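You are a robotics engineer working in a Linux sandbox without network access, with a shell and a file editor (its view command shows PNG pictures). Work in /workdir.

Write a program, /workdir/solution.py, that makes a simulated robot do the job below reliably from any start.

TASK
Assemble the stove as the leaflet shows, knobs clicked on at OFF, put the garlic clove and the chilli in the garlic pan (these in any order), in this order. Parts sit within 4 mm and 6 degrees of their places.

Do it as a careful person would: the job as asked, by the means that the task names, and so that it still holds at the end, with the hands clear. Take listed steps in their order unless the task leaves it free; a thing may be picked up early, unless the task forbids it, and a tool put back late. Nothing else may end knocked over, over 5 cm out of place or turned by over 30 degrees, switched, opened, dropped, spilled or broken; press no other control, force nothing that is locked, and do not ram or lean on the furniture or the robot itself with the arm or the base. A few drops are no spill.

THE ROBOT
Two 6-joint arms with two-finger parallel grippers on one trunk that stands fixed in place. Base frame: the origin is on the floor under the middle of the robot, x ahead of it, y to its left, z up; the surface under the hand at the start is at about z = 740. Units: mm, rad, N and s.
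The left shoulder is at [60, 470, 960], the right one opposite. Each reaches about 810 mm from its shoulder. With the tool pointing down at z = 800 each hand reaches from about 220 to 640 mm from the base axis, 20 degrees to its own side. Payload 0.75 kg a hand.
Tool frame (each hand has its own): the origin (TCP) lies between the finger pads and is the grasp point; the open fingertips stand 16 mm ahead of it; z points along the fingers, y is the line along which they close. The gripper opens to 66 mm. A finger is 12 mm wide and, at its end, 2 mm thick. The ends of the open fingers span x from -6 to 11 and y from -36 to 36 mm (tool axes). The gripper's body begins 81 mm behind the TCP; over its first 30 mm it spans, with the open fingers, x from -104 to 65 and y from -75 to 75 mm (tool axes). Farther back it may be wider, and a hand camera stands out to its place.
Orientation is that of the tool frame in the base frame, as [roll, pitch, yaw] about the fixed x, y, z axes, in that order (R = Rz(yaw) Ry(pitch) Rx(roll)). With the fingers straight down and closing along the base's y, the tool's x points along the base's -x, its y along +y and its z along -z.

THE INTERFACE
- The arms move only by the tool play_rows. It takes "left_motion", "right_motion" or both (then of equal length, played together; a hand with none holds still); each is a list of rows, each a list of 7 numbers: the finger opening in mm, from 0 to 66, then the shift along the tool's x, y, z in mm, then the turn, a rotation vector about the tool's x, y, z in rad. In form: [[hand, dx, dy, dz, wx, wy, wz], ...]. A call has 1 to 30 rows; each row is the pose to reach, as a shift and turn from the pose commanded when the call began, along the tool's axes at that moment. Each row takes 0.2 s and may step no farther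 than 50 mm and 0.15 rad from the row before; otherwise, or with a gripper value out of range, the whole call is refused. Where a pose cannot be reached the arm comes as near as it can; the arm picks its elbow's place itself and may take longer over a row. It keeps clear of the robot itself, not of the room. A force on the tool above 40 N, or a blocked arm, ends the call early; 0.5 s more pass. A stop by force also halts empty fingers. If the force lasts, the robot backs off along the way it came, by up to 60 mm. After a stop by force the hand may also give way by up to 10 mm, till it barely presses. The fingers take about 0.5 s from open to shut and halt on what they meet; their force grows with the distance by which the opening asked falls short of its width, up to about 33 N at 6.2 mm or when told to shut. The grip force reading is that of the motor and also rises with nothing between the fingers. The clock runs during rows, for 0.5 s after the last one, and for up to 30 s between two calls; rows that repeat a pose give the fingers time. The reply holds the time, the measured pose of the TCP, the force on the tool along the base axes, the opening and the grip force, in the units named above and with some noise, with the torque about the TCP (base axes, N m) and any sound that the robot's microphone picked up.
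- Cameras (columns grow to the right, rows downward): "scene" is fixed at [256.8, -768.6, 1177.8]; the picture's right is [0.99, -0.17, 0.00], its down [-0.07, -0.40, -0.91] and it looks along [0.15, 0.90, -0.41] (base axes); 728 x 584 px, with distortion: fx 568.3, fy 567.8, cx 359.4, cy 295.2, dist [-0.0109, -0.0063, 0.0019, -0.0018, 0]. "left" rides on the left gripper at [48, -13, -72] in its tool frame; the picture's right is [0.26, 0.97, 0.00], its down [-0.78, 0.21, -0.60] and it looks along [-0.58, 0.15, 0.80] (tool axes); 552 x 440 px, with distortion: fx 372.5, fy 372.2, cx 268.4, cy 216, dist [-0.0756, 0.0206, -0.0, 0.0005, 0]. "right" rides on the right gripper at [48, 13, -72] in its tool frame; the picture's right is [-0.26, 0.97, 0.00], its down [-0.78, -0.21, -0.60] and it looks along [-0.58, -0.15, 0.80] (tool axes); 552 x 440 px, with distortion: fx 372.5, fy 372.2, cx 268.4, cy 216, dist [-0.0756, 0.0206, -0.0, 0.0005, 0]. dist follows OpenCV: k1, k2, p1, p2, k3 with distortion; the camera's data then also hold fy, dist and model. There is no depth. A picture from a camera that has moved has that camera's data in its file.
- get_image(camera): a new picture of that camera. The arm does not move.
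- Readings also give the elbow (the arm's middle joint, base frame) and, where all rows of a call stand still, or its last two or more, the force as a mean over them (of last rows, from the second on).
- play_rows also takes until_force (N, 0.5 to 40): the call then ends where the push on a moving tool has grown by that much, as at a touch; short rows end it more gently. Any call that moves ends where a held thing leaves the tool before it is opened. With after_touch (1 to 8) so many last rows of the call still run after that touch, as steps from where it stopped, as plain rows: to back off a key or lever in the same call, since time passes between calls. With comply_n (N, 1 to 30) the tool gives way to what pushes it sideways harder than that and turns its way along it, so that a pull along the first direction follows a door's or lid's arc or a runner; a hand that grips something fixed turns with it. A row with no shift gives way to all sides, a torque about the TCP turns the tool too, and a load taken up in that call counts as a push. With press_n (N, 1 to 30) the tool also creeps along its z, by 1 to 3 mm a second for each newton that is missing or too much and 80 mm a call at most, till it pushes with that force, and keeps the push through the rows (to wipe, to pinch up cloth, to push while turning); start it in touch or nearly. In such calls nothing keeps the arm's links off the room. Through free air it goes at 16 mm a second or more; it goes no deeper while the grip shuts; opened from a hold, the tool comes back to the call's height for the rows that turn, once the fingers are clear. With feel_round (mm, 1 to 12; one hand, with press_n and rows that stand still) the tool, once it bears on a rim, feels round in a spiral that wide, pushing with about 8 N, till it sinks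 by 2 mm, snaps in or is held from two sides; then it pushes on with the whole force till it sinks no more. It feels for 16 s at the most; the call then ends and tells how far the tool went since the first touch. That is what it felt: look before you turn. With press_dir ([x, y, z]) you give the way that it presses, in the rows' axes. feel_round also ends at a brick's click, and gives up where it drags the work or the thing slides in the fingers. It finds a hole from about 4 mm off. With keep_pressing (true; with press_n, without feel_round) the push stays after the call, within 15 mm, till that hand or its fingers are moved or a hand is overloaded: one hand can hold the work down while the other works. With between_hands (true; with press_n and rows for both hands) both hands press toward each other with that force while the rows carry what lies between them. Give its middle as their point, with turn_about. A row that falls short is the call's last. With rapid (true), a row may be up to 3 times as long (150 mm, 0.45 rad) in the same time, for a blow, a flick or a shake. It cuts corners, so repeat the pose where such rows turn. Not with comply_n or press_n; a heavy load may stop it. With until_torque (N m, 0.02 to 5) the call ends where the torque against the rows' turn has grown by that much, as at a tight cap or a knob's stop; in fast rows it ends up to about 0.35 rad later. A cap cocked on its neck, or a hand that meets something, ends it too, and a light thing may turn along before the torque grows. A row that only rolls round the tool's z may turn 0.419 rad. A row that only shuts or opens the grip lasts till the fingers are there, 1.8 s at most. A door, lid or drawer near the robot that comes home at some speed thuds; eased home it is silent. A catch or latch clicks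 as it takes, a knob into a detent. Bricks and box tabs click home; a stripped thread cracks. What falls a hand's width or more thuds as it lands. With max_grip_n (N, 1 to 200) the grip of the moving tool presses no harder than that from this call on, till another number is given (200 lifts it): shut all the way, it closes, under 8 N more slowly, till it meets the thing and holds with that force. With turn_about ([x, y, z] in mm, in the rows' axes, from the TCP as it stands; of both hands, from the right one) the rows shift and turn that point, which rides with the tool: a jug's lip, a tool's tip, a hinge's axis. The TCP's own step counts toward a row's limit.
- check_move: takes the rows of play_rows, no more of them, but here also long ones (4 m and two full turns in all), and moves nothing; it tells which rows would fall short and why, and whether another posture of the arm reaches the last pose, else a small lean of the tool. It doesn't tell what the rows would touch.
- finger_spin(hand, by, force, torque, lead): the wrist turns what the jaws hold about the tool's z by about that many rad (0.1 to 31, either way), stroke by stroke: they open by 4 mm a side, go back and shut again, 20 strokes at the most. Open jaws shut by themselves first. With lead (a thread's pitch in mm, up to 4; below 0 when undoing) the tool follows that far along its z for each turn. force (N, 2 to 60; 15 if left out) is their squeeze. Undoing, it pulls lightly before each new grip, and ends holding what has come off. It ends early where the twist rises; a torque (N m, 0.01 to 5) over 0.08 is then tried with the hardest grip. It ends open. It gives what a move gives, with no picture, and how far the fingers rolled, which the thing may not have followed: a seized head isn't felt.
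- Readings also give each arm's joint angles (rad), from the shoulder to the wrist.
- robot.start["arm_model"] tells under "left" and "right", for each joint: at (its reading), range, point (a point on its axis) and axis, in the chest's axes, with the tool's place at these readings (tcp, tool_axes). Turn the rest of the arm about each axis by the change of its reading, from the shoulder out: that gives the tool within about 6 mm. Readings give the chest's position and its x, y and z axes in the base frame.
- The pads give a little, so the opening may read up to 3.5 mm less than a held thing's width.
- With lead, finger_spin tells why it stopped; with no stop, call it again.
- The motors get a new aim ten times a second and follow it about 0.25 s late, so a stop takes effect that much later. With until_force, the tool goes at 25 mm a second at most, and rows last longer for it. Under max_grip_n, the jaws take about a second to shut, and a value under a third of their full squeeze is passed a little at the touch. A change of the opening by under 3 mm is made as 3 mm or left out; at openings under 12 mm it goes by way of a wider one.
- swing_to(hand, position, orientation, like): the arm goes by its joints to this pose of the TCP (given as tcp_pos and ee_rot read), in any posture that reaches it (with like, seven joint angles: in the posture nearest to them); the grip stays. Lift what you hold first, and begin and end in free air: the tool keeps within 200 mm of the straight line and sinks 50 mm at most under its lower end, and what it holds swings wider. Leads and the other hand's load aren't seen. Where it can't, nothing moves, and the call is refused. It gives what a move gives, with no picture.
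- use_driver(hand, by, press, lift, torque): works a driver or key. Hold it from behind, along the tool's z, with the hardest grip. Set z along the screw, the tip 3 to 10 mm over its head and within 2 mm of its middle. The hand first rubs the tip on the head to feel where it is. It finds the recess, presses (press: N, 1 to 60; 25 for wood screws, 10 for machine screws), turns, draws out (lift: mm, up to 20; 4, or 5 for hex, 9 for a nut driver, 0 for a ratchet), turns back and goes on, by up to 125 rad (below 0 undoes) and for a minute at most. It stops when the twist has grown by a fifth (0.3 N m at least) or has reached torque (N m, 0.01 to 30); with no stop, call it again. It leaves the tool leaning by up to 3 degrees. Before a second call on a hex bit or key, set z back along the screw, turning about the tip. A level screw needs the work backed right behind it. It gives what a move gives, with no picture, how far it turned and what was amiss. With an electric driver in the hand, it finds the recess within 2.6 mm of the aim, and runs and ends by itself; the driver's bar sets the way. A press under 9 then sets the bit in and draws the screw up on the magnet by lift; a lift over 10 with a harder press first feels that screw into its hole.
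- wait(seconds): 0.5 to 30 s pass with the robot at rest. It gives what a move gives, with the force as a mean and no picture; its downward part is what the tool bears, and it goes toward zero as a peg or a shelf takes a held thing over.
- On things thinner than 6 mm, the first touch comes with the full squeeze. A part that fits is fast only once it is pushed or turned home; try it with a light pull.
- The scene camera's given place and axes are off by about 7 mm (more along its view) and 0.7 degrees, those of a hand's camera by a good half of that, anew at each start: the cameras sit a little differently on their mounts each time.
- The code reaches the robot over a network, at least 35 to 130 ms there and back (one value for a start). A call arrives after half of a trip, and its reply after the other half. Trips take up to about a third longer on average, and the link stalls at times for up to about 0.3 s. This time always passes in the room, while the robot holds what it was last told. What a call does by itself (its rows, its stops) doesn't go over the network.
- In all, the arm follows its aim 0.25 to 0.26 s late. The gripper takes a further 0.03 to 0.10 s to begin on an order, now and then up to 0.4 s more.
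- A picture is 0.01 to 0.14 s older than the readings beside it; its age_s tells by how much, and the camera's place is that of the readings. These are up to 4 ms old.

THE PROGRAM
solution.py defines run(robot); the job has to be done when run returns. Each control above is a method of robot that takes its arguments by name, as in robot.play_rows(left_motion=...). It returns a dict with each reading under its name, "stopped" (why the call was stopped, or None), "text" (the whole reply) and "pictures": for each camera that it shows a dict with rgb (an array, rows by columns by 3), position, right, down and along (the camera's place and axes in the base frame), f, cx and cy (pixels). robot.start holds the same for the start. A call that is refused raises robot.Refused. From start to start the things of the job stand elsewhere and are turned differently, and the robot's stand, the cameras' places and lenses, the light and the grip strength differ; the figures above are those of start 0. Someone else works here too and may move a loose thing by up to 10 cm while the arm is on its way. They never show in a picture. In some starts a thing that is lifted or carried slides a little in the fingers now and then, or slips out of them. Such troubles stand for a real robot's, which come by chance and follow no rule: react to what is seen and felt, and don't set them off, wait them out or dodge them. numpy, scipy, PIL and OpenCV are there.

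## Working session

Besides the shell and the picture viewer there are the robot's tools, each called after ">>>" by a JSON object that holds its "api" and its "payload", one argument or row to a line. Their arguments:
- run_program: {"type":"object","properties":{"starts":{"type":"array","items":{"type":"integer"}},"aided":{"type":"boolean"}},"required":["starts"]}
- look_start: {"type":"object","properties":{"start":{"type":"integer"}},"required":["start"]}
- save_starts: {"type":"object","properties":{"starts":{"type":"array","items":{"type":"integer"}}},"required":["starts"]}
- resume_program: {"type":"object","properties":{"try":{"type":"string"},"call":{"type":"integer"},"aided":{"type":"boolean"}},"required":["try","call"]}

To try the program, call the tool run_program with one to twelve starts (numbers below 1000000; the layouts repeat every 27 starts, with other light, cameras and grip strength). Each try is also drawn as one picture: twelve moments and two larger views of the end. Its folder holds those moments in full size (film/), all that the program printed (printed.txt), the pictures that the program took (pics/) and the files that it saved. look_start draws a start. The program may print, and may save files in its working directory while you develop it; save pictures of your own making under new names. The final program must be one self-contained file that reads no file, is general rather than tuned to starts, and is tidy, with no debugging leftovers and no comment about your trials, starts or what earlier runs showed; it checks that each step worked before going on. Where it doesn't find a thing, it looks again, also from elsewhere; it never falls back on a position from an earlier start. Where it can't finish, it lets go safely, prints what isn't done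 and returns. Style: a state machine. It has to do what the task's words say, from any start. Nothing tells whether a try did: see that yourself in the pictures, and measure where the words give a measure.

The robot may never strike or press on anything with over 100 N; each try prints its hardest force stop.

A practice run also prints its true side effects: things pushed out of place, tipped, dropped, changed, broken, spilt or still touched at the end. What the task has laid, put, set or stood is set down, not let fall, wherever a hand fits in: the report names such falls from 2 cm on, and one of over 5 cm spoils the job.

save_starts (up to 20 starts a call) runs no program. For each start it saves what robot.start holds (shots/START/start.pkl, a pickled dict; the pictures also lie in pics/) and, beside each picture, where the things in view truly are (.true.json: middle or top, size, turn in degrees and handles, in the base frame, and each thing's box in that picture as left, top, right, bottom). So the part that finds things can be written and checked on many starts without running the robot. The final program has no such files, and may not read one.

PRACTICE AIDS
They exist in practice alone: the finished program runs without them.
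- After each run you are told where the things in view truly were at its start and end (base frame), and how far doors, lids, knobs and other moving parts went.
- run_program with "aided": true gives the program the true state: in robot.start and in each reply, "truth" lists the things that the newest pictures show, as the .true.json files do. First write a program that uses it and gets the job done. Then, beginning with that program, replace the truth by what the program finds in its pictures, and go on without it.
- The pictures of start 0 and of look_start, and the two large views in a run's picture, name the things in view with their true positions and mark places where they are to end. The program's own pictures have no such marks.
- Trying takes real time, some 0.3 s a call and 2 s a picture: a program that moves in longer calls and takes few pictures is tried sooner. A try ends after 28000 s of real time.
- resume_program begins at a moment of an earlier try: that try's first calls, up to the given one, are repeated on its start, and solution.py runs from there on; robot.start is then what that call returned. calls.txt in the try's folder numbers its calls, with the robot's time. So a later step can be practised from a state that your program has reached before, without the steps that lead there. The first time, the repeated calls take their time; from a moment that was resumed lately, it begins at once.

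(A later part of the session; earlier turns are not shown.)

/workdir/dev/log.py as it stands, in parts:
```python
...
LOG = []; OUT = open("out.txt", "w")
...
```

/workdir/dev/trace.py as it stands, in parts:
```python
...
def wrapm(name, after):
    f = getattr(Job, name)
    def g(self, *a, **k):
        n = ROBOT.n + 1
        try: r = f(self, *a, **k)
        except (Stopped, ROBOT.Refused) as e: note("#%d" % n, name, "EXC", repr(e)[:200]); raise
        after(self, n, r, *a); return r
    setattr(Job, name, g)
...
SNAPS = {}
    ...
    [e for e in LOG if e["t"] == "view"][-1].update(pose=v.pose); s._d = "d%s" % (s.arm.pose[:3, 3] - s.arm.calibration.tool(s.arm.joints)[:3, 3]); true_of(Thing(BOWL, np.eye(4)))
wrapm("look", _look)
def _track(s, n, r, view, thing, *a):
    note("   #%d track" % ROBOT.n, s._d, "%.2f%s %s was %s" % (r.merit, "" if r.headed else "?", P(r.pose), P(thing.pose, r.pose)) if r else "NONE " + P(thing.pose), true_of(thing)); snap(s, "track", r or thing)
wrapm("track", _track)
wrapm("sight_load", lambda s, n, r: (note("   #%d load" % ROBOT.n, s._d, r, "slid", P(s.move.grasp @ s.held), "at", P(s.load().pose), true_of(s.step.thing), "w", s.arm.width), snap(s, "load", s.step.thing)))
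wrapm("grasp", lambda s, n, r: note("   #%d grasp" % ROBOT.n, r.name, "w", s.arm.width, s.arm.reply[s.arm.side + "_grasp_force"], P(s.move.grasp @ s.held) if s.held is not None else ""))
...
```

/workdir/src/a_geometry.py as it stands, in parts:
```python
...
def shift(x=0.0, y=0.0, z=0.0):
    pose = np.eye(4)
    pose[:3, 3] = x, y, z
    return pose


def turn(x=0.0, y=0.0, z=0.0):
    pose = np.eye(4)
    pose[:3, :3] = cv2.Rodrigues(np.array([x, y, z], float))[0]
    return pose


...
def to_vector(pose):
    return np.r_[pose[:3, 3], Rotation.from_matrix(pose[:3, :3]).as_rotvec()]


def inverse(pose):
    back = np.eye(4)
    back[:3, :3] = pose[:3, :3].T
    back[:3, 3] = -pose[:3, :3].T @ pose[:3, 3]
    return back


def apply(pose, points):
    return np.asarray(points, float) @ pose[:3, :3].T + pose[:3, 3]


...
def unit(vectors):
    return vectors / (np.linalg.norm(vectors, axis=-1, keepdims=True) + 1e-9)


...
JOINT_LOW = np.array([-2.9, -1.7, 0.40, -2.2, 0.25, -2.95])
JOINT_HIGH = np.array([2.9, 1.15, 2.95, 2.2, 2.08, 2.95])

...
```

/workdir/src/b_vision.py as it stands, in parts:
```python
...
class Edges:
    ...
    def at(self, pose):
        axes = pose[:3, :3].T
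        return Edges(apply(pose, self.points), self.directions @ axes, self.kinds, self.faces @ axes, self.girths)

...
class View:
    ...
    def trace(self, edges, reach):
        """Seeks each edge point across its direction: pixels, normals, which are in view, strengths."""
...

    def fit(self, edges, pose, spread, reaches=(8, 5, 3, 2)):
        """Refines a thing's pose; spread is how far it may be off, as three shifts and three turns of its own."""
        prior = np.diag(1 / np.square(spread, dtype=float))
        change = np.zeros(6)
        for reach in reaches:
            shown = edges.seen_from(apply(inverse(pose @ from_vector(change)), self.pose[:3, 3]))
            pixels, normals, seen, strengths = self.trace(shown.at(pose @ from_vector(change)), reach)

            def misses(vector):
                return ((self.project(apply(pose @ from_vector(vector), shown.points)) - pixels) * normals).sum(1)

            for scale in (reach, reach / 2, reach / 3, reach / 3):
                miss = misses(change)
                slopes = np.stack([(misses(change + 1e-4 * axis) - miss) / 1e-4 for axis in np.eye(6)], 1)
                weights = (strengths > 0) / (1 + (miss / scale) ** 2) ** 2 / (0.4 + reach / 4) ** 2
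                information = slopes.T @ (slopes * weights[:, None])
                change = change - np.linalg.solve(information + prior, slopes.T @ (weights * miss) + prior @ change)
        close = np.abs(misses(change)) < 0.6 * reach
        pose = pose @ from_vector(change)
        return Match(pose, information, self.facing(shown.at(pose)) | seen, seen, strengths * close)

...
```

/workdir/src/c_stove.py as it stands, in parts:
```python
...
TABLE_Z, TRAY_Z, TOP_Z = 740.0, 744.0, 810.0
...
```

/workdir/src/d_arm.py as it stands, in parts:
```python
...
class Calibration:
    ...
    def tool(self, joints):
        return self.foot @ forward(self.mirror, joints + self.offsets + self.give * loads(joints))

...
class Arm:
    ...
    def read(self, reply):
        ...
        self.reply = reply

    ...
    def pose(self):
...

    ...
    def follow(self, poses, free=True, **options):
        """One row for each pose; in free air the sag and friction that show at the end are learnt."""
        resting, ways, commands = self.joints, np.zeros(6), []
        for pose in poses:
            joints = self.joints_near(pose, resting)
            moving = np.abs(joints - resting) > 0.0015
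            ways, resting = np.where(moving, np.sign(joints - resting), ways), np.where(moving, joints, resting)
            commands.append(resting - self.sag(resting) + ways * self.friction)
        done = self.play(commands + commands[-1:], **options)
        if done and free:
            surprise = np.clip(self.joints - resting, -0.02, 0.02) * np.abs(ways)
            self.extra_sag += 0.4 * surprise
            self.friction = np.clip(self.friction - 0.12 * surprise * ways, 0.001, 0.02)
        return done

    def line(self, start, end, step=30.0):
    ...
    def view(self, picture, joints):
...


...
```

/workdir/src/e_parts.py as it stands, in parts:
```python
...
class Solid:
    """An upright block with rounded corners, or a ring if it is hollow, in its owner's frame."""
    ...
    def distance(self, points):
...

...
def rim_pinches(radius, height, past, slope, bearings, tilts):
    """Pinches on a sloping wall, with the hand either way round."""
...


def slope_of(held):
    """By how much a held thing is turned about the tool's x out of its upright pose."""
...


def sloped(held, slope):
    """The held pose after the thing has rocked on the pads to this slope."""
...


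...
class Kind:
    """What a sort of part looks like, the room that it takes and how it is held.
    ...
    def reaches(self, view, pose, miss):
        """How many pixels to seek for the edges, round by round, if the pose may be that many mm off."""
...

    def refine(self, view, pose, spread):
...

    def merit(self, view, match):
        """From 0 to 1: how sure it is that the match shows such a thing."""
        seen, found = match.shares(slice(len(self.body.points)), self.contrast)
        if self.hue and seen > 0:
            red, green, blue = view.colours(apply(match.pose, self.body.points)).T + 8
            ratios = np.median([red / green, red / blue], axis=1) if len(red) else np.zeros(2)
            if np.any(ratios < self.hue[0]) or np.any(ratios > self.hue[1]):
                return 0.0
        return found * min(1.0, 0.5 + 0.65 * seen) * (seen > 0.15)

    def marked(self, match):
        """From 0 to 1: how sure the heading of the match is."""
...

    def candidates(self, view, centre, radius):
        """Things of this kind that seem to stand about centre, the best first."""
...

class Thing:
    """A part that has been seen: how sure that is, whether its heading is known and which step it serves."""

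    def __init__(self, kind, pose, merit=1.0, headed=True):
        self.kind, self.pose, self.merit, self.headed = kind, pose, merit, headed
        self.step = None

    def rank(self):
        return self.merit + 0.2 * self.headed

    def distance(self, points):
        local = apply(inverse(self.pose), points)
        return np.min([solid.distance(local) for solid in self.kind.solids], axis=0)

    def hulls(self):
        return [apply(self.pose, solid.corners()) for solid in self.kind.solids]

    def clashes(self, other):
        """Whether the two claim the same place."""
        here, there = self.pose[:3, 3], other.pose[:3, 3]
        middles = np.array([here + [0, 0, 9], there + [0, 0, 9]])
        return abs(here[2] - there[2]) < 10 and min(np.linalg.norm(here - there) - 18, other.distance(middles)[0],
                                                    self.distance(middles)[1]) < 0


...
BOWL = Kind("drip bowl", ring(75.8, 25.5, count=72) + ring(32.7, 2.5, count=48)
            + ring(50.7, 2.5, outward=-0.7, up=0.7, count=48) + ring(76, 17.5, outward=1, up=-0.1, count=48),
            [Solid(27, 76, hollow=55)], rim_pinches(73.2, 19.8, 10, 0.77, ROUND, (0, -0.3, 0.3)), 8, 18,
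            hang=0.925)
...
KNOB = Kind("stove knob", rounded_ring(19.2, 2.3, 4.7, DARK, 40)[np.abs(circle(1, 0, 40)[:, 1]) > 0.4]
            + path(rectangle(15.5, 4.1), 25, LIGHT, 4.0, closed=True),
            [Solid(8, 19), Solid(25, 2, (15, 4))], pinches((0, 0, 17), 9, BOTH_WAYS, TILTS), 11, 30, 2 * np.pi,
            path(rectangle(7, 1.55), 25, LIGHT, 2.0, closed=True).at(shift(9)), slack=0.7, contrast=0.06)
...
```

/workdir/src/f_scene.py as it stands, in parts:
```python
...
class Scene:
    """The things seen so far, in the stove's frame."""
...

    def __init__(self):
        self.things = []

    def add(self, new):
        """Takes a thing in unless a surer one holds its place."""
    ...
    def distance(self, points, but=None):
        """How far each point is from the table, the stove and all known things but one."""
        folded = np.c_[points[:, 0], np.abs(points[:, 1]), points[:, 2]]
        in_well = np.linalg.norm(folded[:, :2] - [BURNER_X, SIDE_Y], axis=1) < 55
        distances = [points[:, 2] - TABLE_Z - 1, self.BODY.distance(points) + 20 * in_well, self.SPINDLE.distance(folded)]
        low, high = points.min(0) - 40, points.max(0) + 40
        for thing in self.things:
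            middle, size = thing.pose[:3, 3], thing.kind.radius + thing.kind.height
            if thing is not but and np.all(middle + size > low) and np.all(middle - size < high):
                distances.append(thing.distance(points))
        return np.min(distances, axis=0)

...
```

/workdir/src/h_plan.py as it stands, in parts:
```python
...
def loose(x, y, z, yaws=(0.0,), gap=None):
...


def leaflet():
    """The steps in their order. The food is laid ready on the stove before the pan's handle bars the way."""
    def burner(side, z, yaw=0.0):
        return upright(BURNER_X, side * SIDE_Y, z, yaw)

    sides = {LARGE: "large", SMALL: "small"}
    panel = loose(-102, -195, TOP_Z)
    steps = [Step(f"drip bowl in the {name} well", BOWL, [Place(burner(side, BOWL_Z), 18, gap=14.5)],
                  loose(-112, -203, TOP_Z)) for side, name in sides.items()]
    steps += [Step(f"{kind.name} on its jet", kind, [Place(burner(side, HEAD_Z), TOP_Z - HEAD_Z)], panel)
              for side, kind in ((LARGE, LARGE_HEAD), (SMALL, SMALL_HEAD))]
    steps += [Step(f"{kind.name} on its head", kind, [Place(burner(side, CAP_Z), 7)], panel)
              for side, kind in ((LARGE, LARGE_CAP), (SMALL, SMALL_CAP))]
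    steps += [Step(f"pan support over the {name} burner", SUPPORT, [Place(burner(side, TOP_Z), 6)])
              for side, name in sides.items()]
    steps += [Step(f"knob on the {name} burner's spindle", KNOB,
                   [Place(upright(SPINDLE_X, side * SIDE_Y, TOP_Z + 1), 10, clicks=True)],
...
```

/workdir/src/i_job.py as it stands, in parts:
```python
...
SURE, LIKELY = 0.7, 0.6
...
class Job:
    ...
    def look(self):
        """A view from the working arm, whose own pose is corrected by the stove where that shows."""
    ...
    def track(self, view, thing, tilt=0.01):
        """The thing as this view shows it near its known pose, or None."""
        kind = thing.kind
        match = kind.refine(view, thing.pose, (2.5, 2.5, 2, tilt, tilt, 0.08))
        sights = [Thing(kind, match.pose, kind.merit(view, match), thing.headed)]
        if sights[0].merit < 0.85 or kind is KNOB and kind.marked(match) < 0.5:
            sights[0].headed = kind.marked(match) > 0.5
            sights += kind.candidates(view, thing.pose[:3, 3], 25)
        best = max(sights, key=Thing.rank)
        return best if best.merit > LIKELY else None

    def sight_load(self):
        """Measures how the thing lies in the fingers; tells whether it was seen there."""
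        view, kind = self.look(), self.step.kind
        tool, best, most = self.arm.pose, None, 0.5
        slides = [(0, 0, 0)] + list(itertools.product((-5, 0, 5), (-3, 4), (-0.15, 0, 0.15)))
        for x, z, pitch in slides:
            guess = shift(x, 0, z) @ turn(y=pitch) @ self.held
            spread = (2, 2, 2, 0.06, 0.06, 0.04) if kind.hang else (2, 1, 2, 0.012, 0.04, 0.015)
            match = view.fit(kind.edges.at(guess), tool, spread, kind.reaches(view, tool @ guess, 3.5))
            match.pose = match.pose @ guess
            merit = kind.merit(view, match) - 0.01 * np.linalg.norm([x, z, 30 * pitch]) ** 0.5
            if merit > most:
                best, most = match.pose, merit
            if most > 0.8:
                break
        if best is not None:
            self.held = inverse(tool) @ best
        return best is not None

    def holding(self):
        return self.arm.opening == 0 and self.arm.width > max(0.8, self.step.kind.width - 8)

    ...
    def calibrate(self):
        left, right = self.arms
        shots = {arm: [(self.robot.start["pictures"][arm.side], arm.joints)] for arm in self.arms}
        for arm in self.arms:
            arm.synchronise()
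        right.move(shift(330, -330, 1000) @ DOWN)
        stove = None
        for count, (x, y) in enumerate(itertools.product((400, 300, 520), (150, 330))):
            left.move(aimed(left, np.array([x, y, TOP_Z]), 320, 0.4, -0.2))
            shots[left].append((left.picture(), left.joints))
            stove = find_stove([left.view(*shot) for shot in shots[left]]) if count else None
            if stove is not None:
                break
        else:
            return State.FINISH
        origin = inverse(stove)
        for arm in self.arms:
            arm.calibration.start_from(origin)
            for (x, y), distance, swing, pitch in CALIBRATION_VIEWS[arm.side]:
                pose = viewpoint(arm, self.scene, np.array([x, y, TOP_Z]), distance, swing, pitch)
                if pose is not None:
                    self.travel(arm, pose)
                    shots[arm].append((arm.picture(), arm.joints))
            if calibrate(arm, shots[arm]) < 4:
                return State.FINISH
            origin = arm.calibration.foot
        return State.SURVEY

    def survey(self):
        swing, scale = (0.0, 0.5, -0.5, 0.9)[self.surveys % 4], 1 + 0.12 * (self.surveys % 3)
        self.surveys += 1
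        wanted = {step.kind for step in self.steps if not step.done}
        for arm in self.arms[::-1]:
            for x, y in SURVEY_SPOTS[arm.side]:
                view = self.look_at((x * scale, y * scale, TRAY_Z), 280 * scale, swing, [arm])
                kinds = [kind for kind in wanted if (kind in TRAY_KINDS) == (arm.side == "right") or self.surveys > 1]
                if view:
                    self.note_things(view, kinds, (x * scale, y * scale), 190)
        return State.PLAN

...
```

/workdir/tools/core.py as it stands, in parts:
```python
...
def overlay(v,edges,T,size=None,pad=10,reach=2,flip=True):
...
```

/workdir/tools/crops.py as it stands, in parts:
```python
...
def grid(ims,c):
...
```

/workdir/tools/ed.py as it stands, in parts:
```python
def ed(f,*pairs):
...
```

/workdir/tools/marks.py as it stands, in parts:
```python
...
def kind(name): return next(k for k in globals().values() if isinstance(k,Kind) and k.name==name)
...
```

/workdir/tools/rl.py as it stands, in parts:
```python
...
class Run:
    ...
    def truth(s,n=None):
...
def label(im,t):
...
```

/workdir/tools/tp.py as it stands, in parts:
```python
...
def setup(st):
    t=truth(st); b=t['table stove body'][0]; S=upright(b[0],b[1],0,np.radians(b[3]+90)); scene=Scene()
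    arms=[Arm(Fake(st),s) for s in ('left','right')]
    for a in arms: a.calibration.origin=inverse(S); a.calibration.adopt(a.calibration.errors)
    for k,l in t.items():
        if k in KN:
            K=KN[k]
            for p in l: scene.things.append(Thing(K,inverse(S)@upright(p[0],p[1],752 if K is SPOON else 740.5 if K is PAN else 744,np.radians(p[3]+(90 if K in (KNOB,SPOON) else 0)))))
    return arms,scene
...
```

```bash
cd /workdir/tools && python3 - <<'E'
from ed import ed
ed('src/a_geometry.py',"[2.9, 1.15, 2.95, 2.2,","[2.9, 1.15, 2.72, 2.2,")
ed('src/f_scene.py',
'''
    def __init__(self):
        self.things = []
''','''    PEDESTAL = Solid(868, half=(185, 900))

    def __init__(self):
        self.things = []
        self.to_base = np.eye(4)
''',
'''        distances = [points[:, 2] - TABLE_Z - 1, self.BODY.distance(points) + 20 * in_well, self.SPINDLE.distance(folded)]
''','''        distances = [points[:, 2] - TABLE_Z - 1, self.BODY.distance(points) + 20 * in_well,
                     self.SPINDLE.distance(folded), self.PEDESTAL.distance(apply(self.to_base, points))]
''')
ed('src/h_plan.py',"loose(-112, -203, TOP_Z)","loose(-122, -203, TOP_Z)")
ed('src/e_parts.py',
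'''

class Thing:''','''
    def in_hand(self, view, tool, held):
        """The pose in the tool frame at which the view shows the held thing, or None."""
        spread = (2, 2, 2, 0.05, 0.06, 0.04) if self.hang else (2, 1, 2, 0.012, 0.04, 0.015)
        slides = itertools.product((0, -5, 5), (0, -3, 4), (0, -0.07, 0.07) if self.hang else (0,), (0, -0.15, 0.15))
        best, most = None, 0.5
        for x, z, rock, pitch in sorted(slides, key=np.count_nonzero):
            guess = shift(x, 0, z) @ turn(rock, pitch) @ held
            match = view.fit(self.edges.at(guess), tool, spread, self.reaches(view, tool @ guess, 3.5))
            match.pose = match.pose @ guess
            merit = self.merit(view, match) - 0.02 * np.count_nonzero([x, z, pitch])
            if merit > most:
                best, most = inverse(tool) @ match.pose, merit
            if most > 0.8:
                break
        return best


class Thing:''')
s=open('/workdir/src/i_job.py').read(); a=s.index("        view, kind = self.look(), self.step.kind\n"); b=s.index("    def holding")
s=s[:a]+'''        held = self.step.kind.in_hand(self.look(), self.arm.pose, self.held)
        if held is not None:
            self.held = held
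        return held is not None

'''+s[b:]; open('/workdir/src/i_job.py','w').write(s)
ed('src/i_job.py',"        origin = inverse(stove)\n","        origin, self.scene.to_base = inverse(stove), stove\n",
"        wanted = {step.kind for step in self.steps if not step.done}\n","        wanted = {step.kind for step in leaflet()}\n")
ed('src/d_arm.py',
'''        if done and free:
            surprise''','''        if done and free:
            miss = self.pose[:3, 3] - poses[-1][:3, 3]
            force = apply(self.calibration.foot, self.reply[self.side + "_contact_force"]) - self.calibration.foot[:3, 3]
            if np.linalg.norm(miss) > 6 and force @ unit(miss) > 9:
                return False
            surprise''')
ed('tools/tp.py',"scene=Scene()","scene=Scene(); scene.to_base=S")
E
cat > t23.py <<'E'
from mfit import *
import time
ims=[]
for rn,ns in (('10_0',(68,96,100,120,126)),('12_18',(81,))):
    r=Run(rn); M={e['n']:e for e in r.log if e['t']=='mark'}
    for n in ns:
        v=r.view(n); held=sloped(M[n]['held'],.925); t0=time.time(); H=BOWL.in_hand(v,v.tool,held)
        if H is None: print(n,None); H=held
        G=inverse(H); tip=apply(G,[3,0,14]); print(rn,n,'%.1fs'%(time.time()-t0),'rot',np.degrees(to_vector(H@inverse(held))[3:]),'tip r,h',np.hypot(*tip[:2]).round(1),tip[2].round(1),'slope',np.degrees(slope_of(H)).round(1),'mid',apply(v.tool@H,[0,0,13]),[t[1] for t in r.truth(n) if t[0]=='drip bowl'])
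        ims.append(label(overlay(v,BOWL.edges,v.tool@H,flip=False),f'{rn} {n}')[:300])
grid(ims,3)
E
python3 t23.py
```

```text
10_0 68 1.5s rot [ 0.16  0.17 -2.56] tip r,h 67.3 17.5 slope 53.1 mid [-116.25 -206.72  832.91] [array([-116.63, -207.  ,  832.  ]), array([  19.63, -365.4 ,  757.  ])]
96 None
10_0 96 1.5s rot [0. 0. 0.] tip r,h 66.6 14.3 slope -53.0 mid [ 34.22 131.25 833.36] [array([ 32.32, 132.46, 831.  ]), array([  19.63, -365.4 ,  757.  ])]
10_0 100 1.5s rot [0.06 0.02 2.28] tip r,h 64.9 15.7 slope -52.9 mid [ 32.25 132.26 818.22] [array([ 33.3 , 131.44, 818.  ]), array([  19.63, -365.4 ,  757.  ])]
120 None
10_0 120 1.4s rot [0. 0. 0.] tip r,h 68.1 15.7 slope 53.0 mid [  34.67 -133.84  833.55] [array([ 34.23, 127.42, 805.  ]), array([  34.6 , -137.62,  832.  ])]
126 None
10_0 126 1.8s rot [0. 0. 0.] tip r,h 68.1 15.7 slope 53.0 mid [  35.17 -132.29  818.33] [array([ 34.23, 127.42, 805.  ]), array([  35.64, -135.64,  819.  ])]
12_18 81 1.9s rot [3.06 0.91 1.62] tip r,h 62.4 14.4 slope 56.1 mid [-114.87 -210.91  834.07] [array([ 167.71, -384.64,  757.  ]), array([-114.7 , -211.17,  833.  ])]
```

View /workdir/view/m.png

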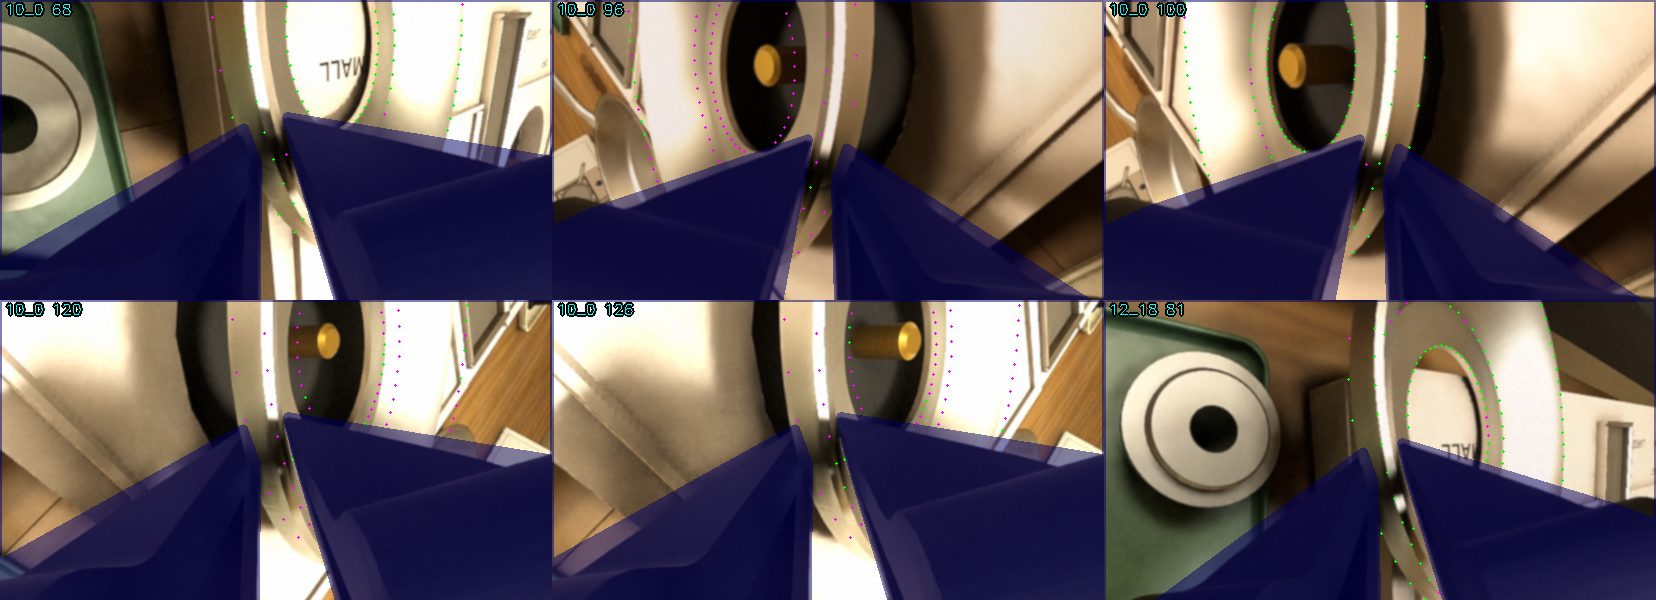

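```bash
cd /workdir/tools && cat > t24.py <<'E'
from mfit import *
ims=[]; self=BOWL
for rn,ns in (('10_0',(96,120,126)),):
    r=Run(rn); M={e['n']:e for e in r.log if e['t']=='mark'}
    for n in ns:
        view=r.view(n); tool=view.tool; held=sloped(M[n]['held'],.925); out=[]
        for y,z,rock,pitch in itertools.product((-2,0,2),(0,-3,3,6),(0,-.04,.04,-.08,.08),(0,-.1,.1)):
            guess=shift(0,y,z)@turn(rock,pitch)@held
            match=view.fit(self.edges.at(guess),tool,(2,2,2,.05,.06,.04),self.reaches(view,tool@guess,3.5)); match.pose=match.pose@guess
            out.append((self.merit(view,match),match.seen,match.found,y,z,rock,pitch,match.pose))
        out.sort(key=lambda x:-x[0]); print([np.round(o[:7],2).tolist() for o in out[:3]],np.round([o[0] for o in out[:60:6]],2)); H=inverse(tool)@out[0][-1]
        G=inverse(H); tip=apply(G,[3,0,14]); print('rot',np.degrees(to_vector(H@inverse(held))[3:]),'tip r,h',np.hypot(*tip[:2]).round(1),tip[2].round(1),'mid',apply(tool@H,[0,0,13]))
        ims.append(label(overlay(view,BOWL.edges,tool@H,flip=False),f'{rn} {n}')[:300])
grid(ims,3)
E
python3 t24.py
```

```text
[[0.7, 0.42, 0.92, 2.0, 0.0, 0.0, 0.1], [0.69, 0.42, 0.9, 2.0, 0.0, 0.0, 0.0], [0.69, 0.42, 0.9, 2.0, 0.0, -0.04, 0.0]] [0.7  0.68 0.62 0.38 0.34 0.32 0.3  0.28 0.25 0.25]
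rot [-1.28  0.61  2.73] tip r,h 64.6 15.7 mid [ 31.33 133.2  830.91]
[[0.58, 0.33, 0.82, -2.0, 0.0, 0.04, 0.0], [0.57, 0.33, 0.8, 0.0, -3.0, 0.08, 0.0], [0.56, 0.33, 0.79, -2.0, 3.0, 0.04, 0.0]] [0.58 0.42 0.37 0.34 0.32 0.3  0.29 0.28 0.27 0.26]
rot [2.05 1.53 2.27] tip r,h 65.3 16.4 mid [  33.83 -137.2   831.14]
[[0.61, 0.34, 0.86, -2.0, -3.0, 0.0, 0.1], [0.55, 0.32, 0.78, -2.0, -3.0, 0.0, 0.0], [0.55, 0.32, 0.78, -2.0, 0.0, 0.0, 0.0]] [0.61 0.42 0.36 0.34 0.31 0.29 0.28 0.27 0.26 0.25]
rot [0.47 1.77 1.74] tip r,h 64.9 15.6 mid [  34.41 -135.48  818.53]
```

View /workdir/view/m.png

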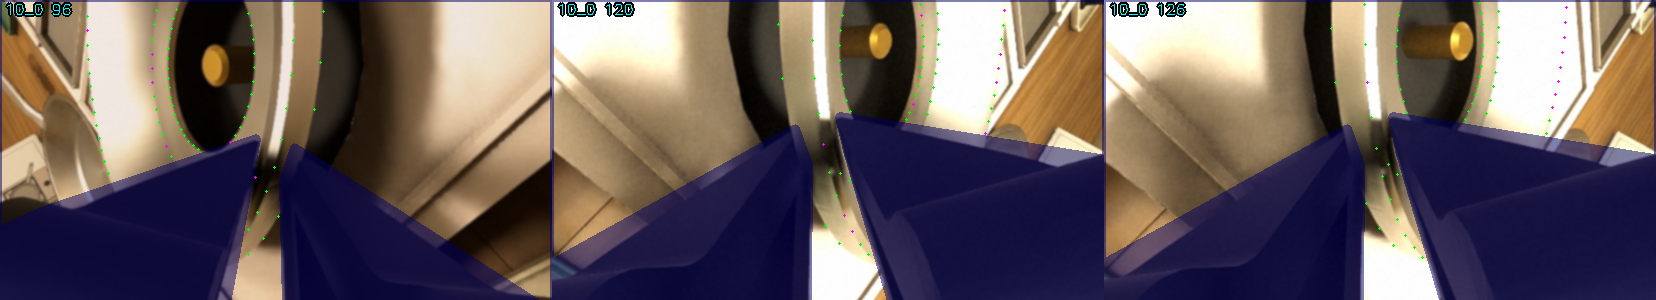

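```bash
cd /workdir/tools && python3 - <<'E'
from ed import ed
ed('src/b_vision.py',"def fit(self, edges, pose, spread, reaches=(8, 5, 3, 2)):","def fit(self, edges, pose, spread, reaches, start=(0,) * 6):",
"        change = np.zeros(6)\n","        change = np.array(start, float)\n")
s=open('/workdir/src/e_parts.py').read(); a=s.index("    def in_hand("); b=s.index("\n\nclass Thing:")
s=s[:a]+'''    def near(self, view, frame, pose, spread, tries=120):
        """The thing that the view shows about this pose, which may be off by the spread along the frame's axes."""
        edges, reaches = self.edges.at(inverse(frame) @ pose), self.reaches(view, pose, 3.5)
        starts = np.random.default_rng(0).normal(size=(tries, 6)) * np.linspace(0, 3, tries)[:, None] ** 0.5
        best, most = None, -np.inf
        for count, start in enumerate(starts):
            match = view.fit(edges, frame, spread, reaches, start * spread)
            strain = np.linalg.norm(to_vector(inverse(frame) @ match.pose) / spread)
            match.pose = match.pose @ inverse(frame) @ pose
            thing = Thing(self, match.pose, self.merit(view, match, 0.4), self.marked(match) > 0.5)
            if thing.rank() - 0.02 * strain > most:
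                best, most = thing, thing.rank() - 0.02 * strain
            if best.headed and best.merit > 0.92 - 0.002 * count:
                break
        return best
'''+s[b:]; open('/workdir/src/e_parts.py','w').write(s)
ed('src/e_parts.py','''    def merit(self, view, match):
        """From 0 to 1: how sure it is that the match shows such a thing."""''','''    def merit(self, view, match, share=0.77):
        """From 0 to 1: how sure it is that the match shows such a thing, of which that share should be in view."""''',
"min(1.0, 0.5 + 0.65 * seen)","min(1.0, 0.5 + 0.5 * seen / share)",
"rim_pinches(73.2, 19.8, 10, 0.77","rim_pinches(71.8, 21.0, 10, 0.77")
ed('src/i_job.py','''        held = self.step.kind.in_hand(self.look(), self.arm.pose, self.held)
        if held is not None:
            self.held = held
        return held is not None
''','''        view, kind, tool = self.look(), self.step.kind, self.arm.pose
        spread = (2, 1.5, 2.5, 0.05, 0.06, 0.04) if kind.hang else (2.5, 1, 2, 0.012, 0.05, 0.015)
        sight = kind.near(view, tool, tool @ self.held, spread)
        if sight.merit > SURE:
            self.held = inverse(tool) @ sight.pose
        return sight.merit > SURE
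''',
'''        match = kind.refine(view, thing.pose, (2.5, 2.5, 2, tilt, tilt, 0.08))
        sights = [Thing(kind, match.pose, kind.merit(view, match), thing.headed)]
        if sights[0].merit < 0.85 or kind is KNOB and kind.marked(match) < 0.5:
            sights[0].headed = kind.marked(match) > 0.5
            sights += kind.candidates(view, thing.pose[:3, 3], 25)
''','''        spread = (2.5, 2.5, 1.5, tilt, tilt, min(0.1, 3 / kind.radius) if kind.period else 1e-4)
        sights = [kind.near(view, thing.pose, thing.pose, spread, 40)]
        if sights[0].merit < 0.85 or not sights[0].headed:
            sights += kind.candidates(view, thing.pose[:3, 3], 25)
''')
ed('src/h_plan.py',"gap=14.5","gap=13.5")
ed('dev/trace.py','''wrapm("look", _look)''','''wrapm("look", _look)
_near = Kind.near
def near(self, view, frame, pose, spread, *a):
    r = _near(self, view, frame, pose, spread, *a); LOG.append(dict(t="near", n=view.n, kind=self.name, frame=frame, pose=pose, spread=spread, out=r.pose, merit=r.merit)); SNAPS["m"] = r.merit; return r
Kind.near = near''','''s._d, r, "slid"''','''s._d, "%.2f" % SNAPS["m"], "" if r else "UNSEEN", "slid"''')
E
sed -i 's/H=BOWL.in_hand(v,v.tool,held)/x=BOWL.near(v,v.tool,v.tool@held,(2,1.5,2.5,.05,.06,.04)); print(round(x.merit,2),end=" "); H=inverse(v.tool)@x.pose/' t23.py; python3 t23.py | cut -c1-130; python3 tp.py "[0,18,23]" "[0,1]"; cd ..; ./build.sh trace lenient
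```

```text
0.81 10_0 68 1.3s rot [ 0.17  0.23 -2.6 ] tip r,h 67.3 17.5 slope 53.1 mid [-116.25 -206.72  832.91] [array([-116.63, -207.  ,  83
0.87 10_0 96 0.6s rot [-1.26  0.08  2.42] tip r,h 64.7 15.7 slope -54.2 mid [ 31.37 133.11 830.82] [array([ 32.32, 132.46, 831.  ]
0.89 10_0 100 0.3s rot [0.05 0.06 2.32] tip r,h 64.9 15.7 slope -52.9 mid [ 32.26 132.24 818.19] [array([ 33.3 , 131.44, 818.  ]),
0.71 10_0 120 2.9s rot [2.16 1.51 2.13] tip r,h 64.9 16.1 slope 55.2 mid [  33.69 -137.47  831.37] [array([ 34.23, 127.42, 805.  ]
0.72 10_0 126 2.2s rot [0.25 1.14 2.17] tip r,h 65.7 16.4 slope 53.2 mid [  35.1  -134.93  817.84] [array([ 34.23, 127.42, 805.  ]
0.9 12_18 81 0.6s rot [3.09 0.92 1.59] tip r,h 62.3 14.4 slope 56.1 mid [-114.86 -210.99  834.15] [array([ 167.71, -384.64,  757. 
0 5s R3.1/44L2.4/44 R3.0/44
18 5s R3.1/44L2.5/44 R2.8/44
23 3s L3.2/46 R3.7/46L2.6/44
1590 solution.py
```

>>> {"api": "run_program", "payload": {
  "starts": [0,18],
  "aided": true
}}

```text
start 0: the program ran to its end; ended at 758 s after 361 calls; force stops 0; side effects: none; picture: runs/014_start0/film.png
truly, at the start (base frame, mm): table stove body middle [429.0, 287.0, 780.0], turned -89.0 degrees; drip bowl middle [627.0, -80.0, 757.0], turned -91.0 degrees; large burner head middle [330.0, -31.0, 766.0], turned -91.0 degrees; large burner cap middle [430.0, -194.0, 749.0], turned -91.0 degrees; pan support middle [605.0, 669.0, 761.0], turned -93.0 degrees; drip bowl middle [455.0, -78.0, 757.0], turned -91.0 degrees; small burner head middle [665.0, -200.0, 766.0], turned -91.0 degrees; small burner cap middle [329.0, -111.0, 749.0], turned -91.0 degrees; pan support middle [397.0, 679.0, 761.0], turned -93.0 degrees; stirring spoon middle [575.0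, -262.0, 757.0], turned -91.0 degrees; garlic pan middle [717.0, 193.0, 770.0], turned -91.0 degrees; stove knob middle [328.0, -186.0, 756.0], turned -66.0 degrees; stove knob middle [327.0, -251.0, 756.0], turned -131.0 degrees; garlic clove middle [501.0, -198.0, 753.0], turned -21.0 degrees; pan top [717.0, 257.0, 744.0], turned -91.0 degrees; chilli middle [586.0, -198.0, 752.0], turned 4.0 degrees
truly, at the end (base frame, mm): table stove body middle [429.0, 287.0, 780.0], turned -89.0 degrees; large burner head middle [330.0, -31.0, 766.0], turned -91.0 degrees; large burner cap middle [430.0, -194.0, 749.0], turned -91.0 degrees; pan support middle [467.0, 158.0, 827.0], turned -89.0 degrees; drip bowl middle [463.0, 415.0, 805.0], turned -6.0 degrees; small burner head middle [665.0, -200.0, 766.0], turned -91.0 degrees; small burner cap middle [329.0, -111.0, 749.0], turned -91.0 degrees; pan support middle [463.0, 418.0, 827.0], turned -89.0 degrees; stirring spoon middle [429.0, 288.0, 816.0], turned -89.0 degrees; garlic pan middle [717.0, 193.0, 770.0], turned -91.0 degrees; stove knob middle [327.0, 155.0, 823.0], turned -89.0 degrees; stove knob middle [323.0, 415.0, 823.0], turned -89.0 degrees; garlic clove middle [501.0, -198.0, 753.0], turned -21.0 degrees; pan top [717.0, 257.0, 744.0], turned -91.0 degrees; chilli middle [586.0, -198.0, 752.0], turned 4.0 degrees; dishcloth middle [414.0, -503.0, 753.0], its own corners [[555.0, -470.0, 741.0], [494.0, -615.0, 741.0], [298.0, -498.0, 741.0], [350.0, -342.0, 741.0]], 41% lying open
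Not done: pan on the small burner

start 18: the program ran to its end; ended at 733 s after 359 calls; force stops 0; side effects: none; picture: runs/014_start18/film.png
truly, at the start (base frame, mm): table stove body middle [373.0, 140.0, 780.0], turned -84.0 degrees; drip bowl middle [580.0, -225.0, 757.0], turned -90.0 degrees; large burner head middle [283.0, -180.0, 766.0], turned -90.0 degrees; large burner cap middle [385.0, -342.0, 749.0], turned -90.0 degrees; pan support middle [561.0, 532.0, 761.0], turned -93.0 degrees; drip bowl middle [408.0, -225.0, 757.0], turned -90.0 degrees; small burner head middle [620.0, -345.0, 766.0], turned -90.0 degrees; small burner cap middle [283.0, -260.0, 749.0], turned -90.0 degrees; pan support middle [353.0, 543.0, 761.0], turned -93.0 degrees; stirring spoon middle [531.0, -408.0, 757.0], turned -90.0 degrees; garlic pan middle [663.0, 57.0, 770.0], turned -92.0 degrees; stove knob middle [283.0, -335.0, 756.0], turned -65.0 degrees; stove knob middle [283.0, -400.0, 756.0], turned -130.0 degrees; garlic clove middle [456.0, -345.0, 753.0], turned -20.0 degrees; pan top [665.0, 121.0, 744.0], turned -92.0 degrees; chilli middle [541.0, -344.0, 752.0], turned 5.0 degrees
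truly, at the end (base frame, mm): table stove body middle [373.0, 141.0, 780.0], turned -84.0 degrees; drip bowl middle [417.0, 6.0, 810.0], turned 2.0 degrees; large burner head middle [283.0, -180.0, 766.0], turned -90.0 degrees; large burner cap middle [385.0, -342.0, 749.0], turned -90.0 degrees; pan support middle [394.0, 273.0, 827.0], turned -84.0 degrees; drip bowl middle [395.0, 271.0, 805.0], turned -22.0 degrees; small burner head middle [620.0, -345.0, 766.0], turned -90.0 degrees; small burner cap middle [283.0, -260.0, 749.0], turned -90.0 degrees; pan support middle [422.0, 15.0, 827.0], turned -174.0 degrees; stirring spoon middle [371.0, 139.0, 816.0], turned -84.0 degrees; garlic pan middle [663.0, 57.0, 770.0], turned -92.0 degrees; stove knob middle [256.0, 259.0, 823.0], turned -84.0 degrees; stove knob middle [283.0, 0.0, 823.0], turned -85.0 degrees; garlic clove middle [456.0, -345.0, 753.0], turned -20.0 degrees; pan top [665.0, 121.0, 744.0], turned -92.0 degrees; chilli middle [541.0, -344.0, 752.0], turned 5.0 degrees
Not done: pan on the small burner
```

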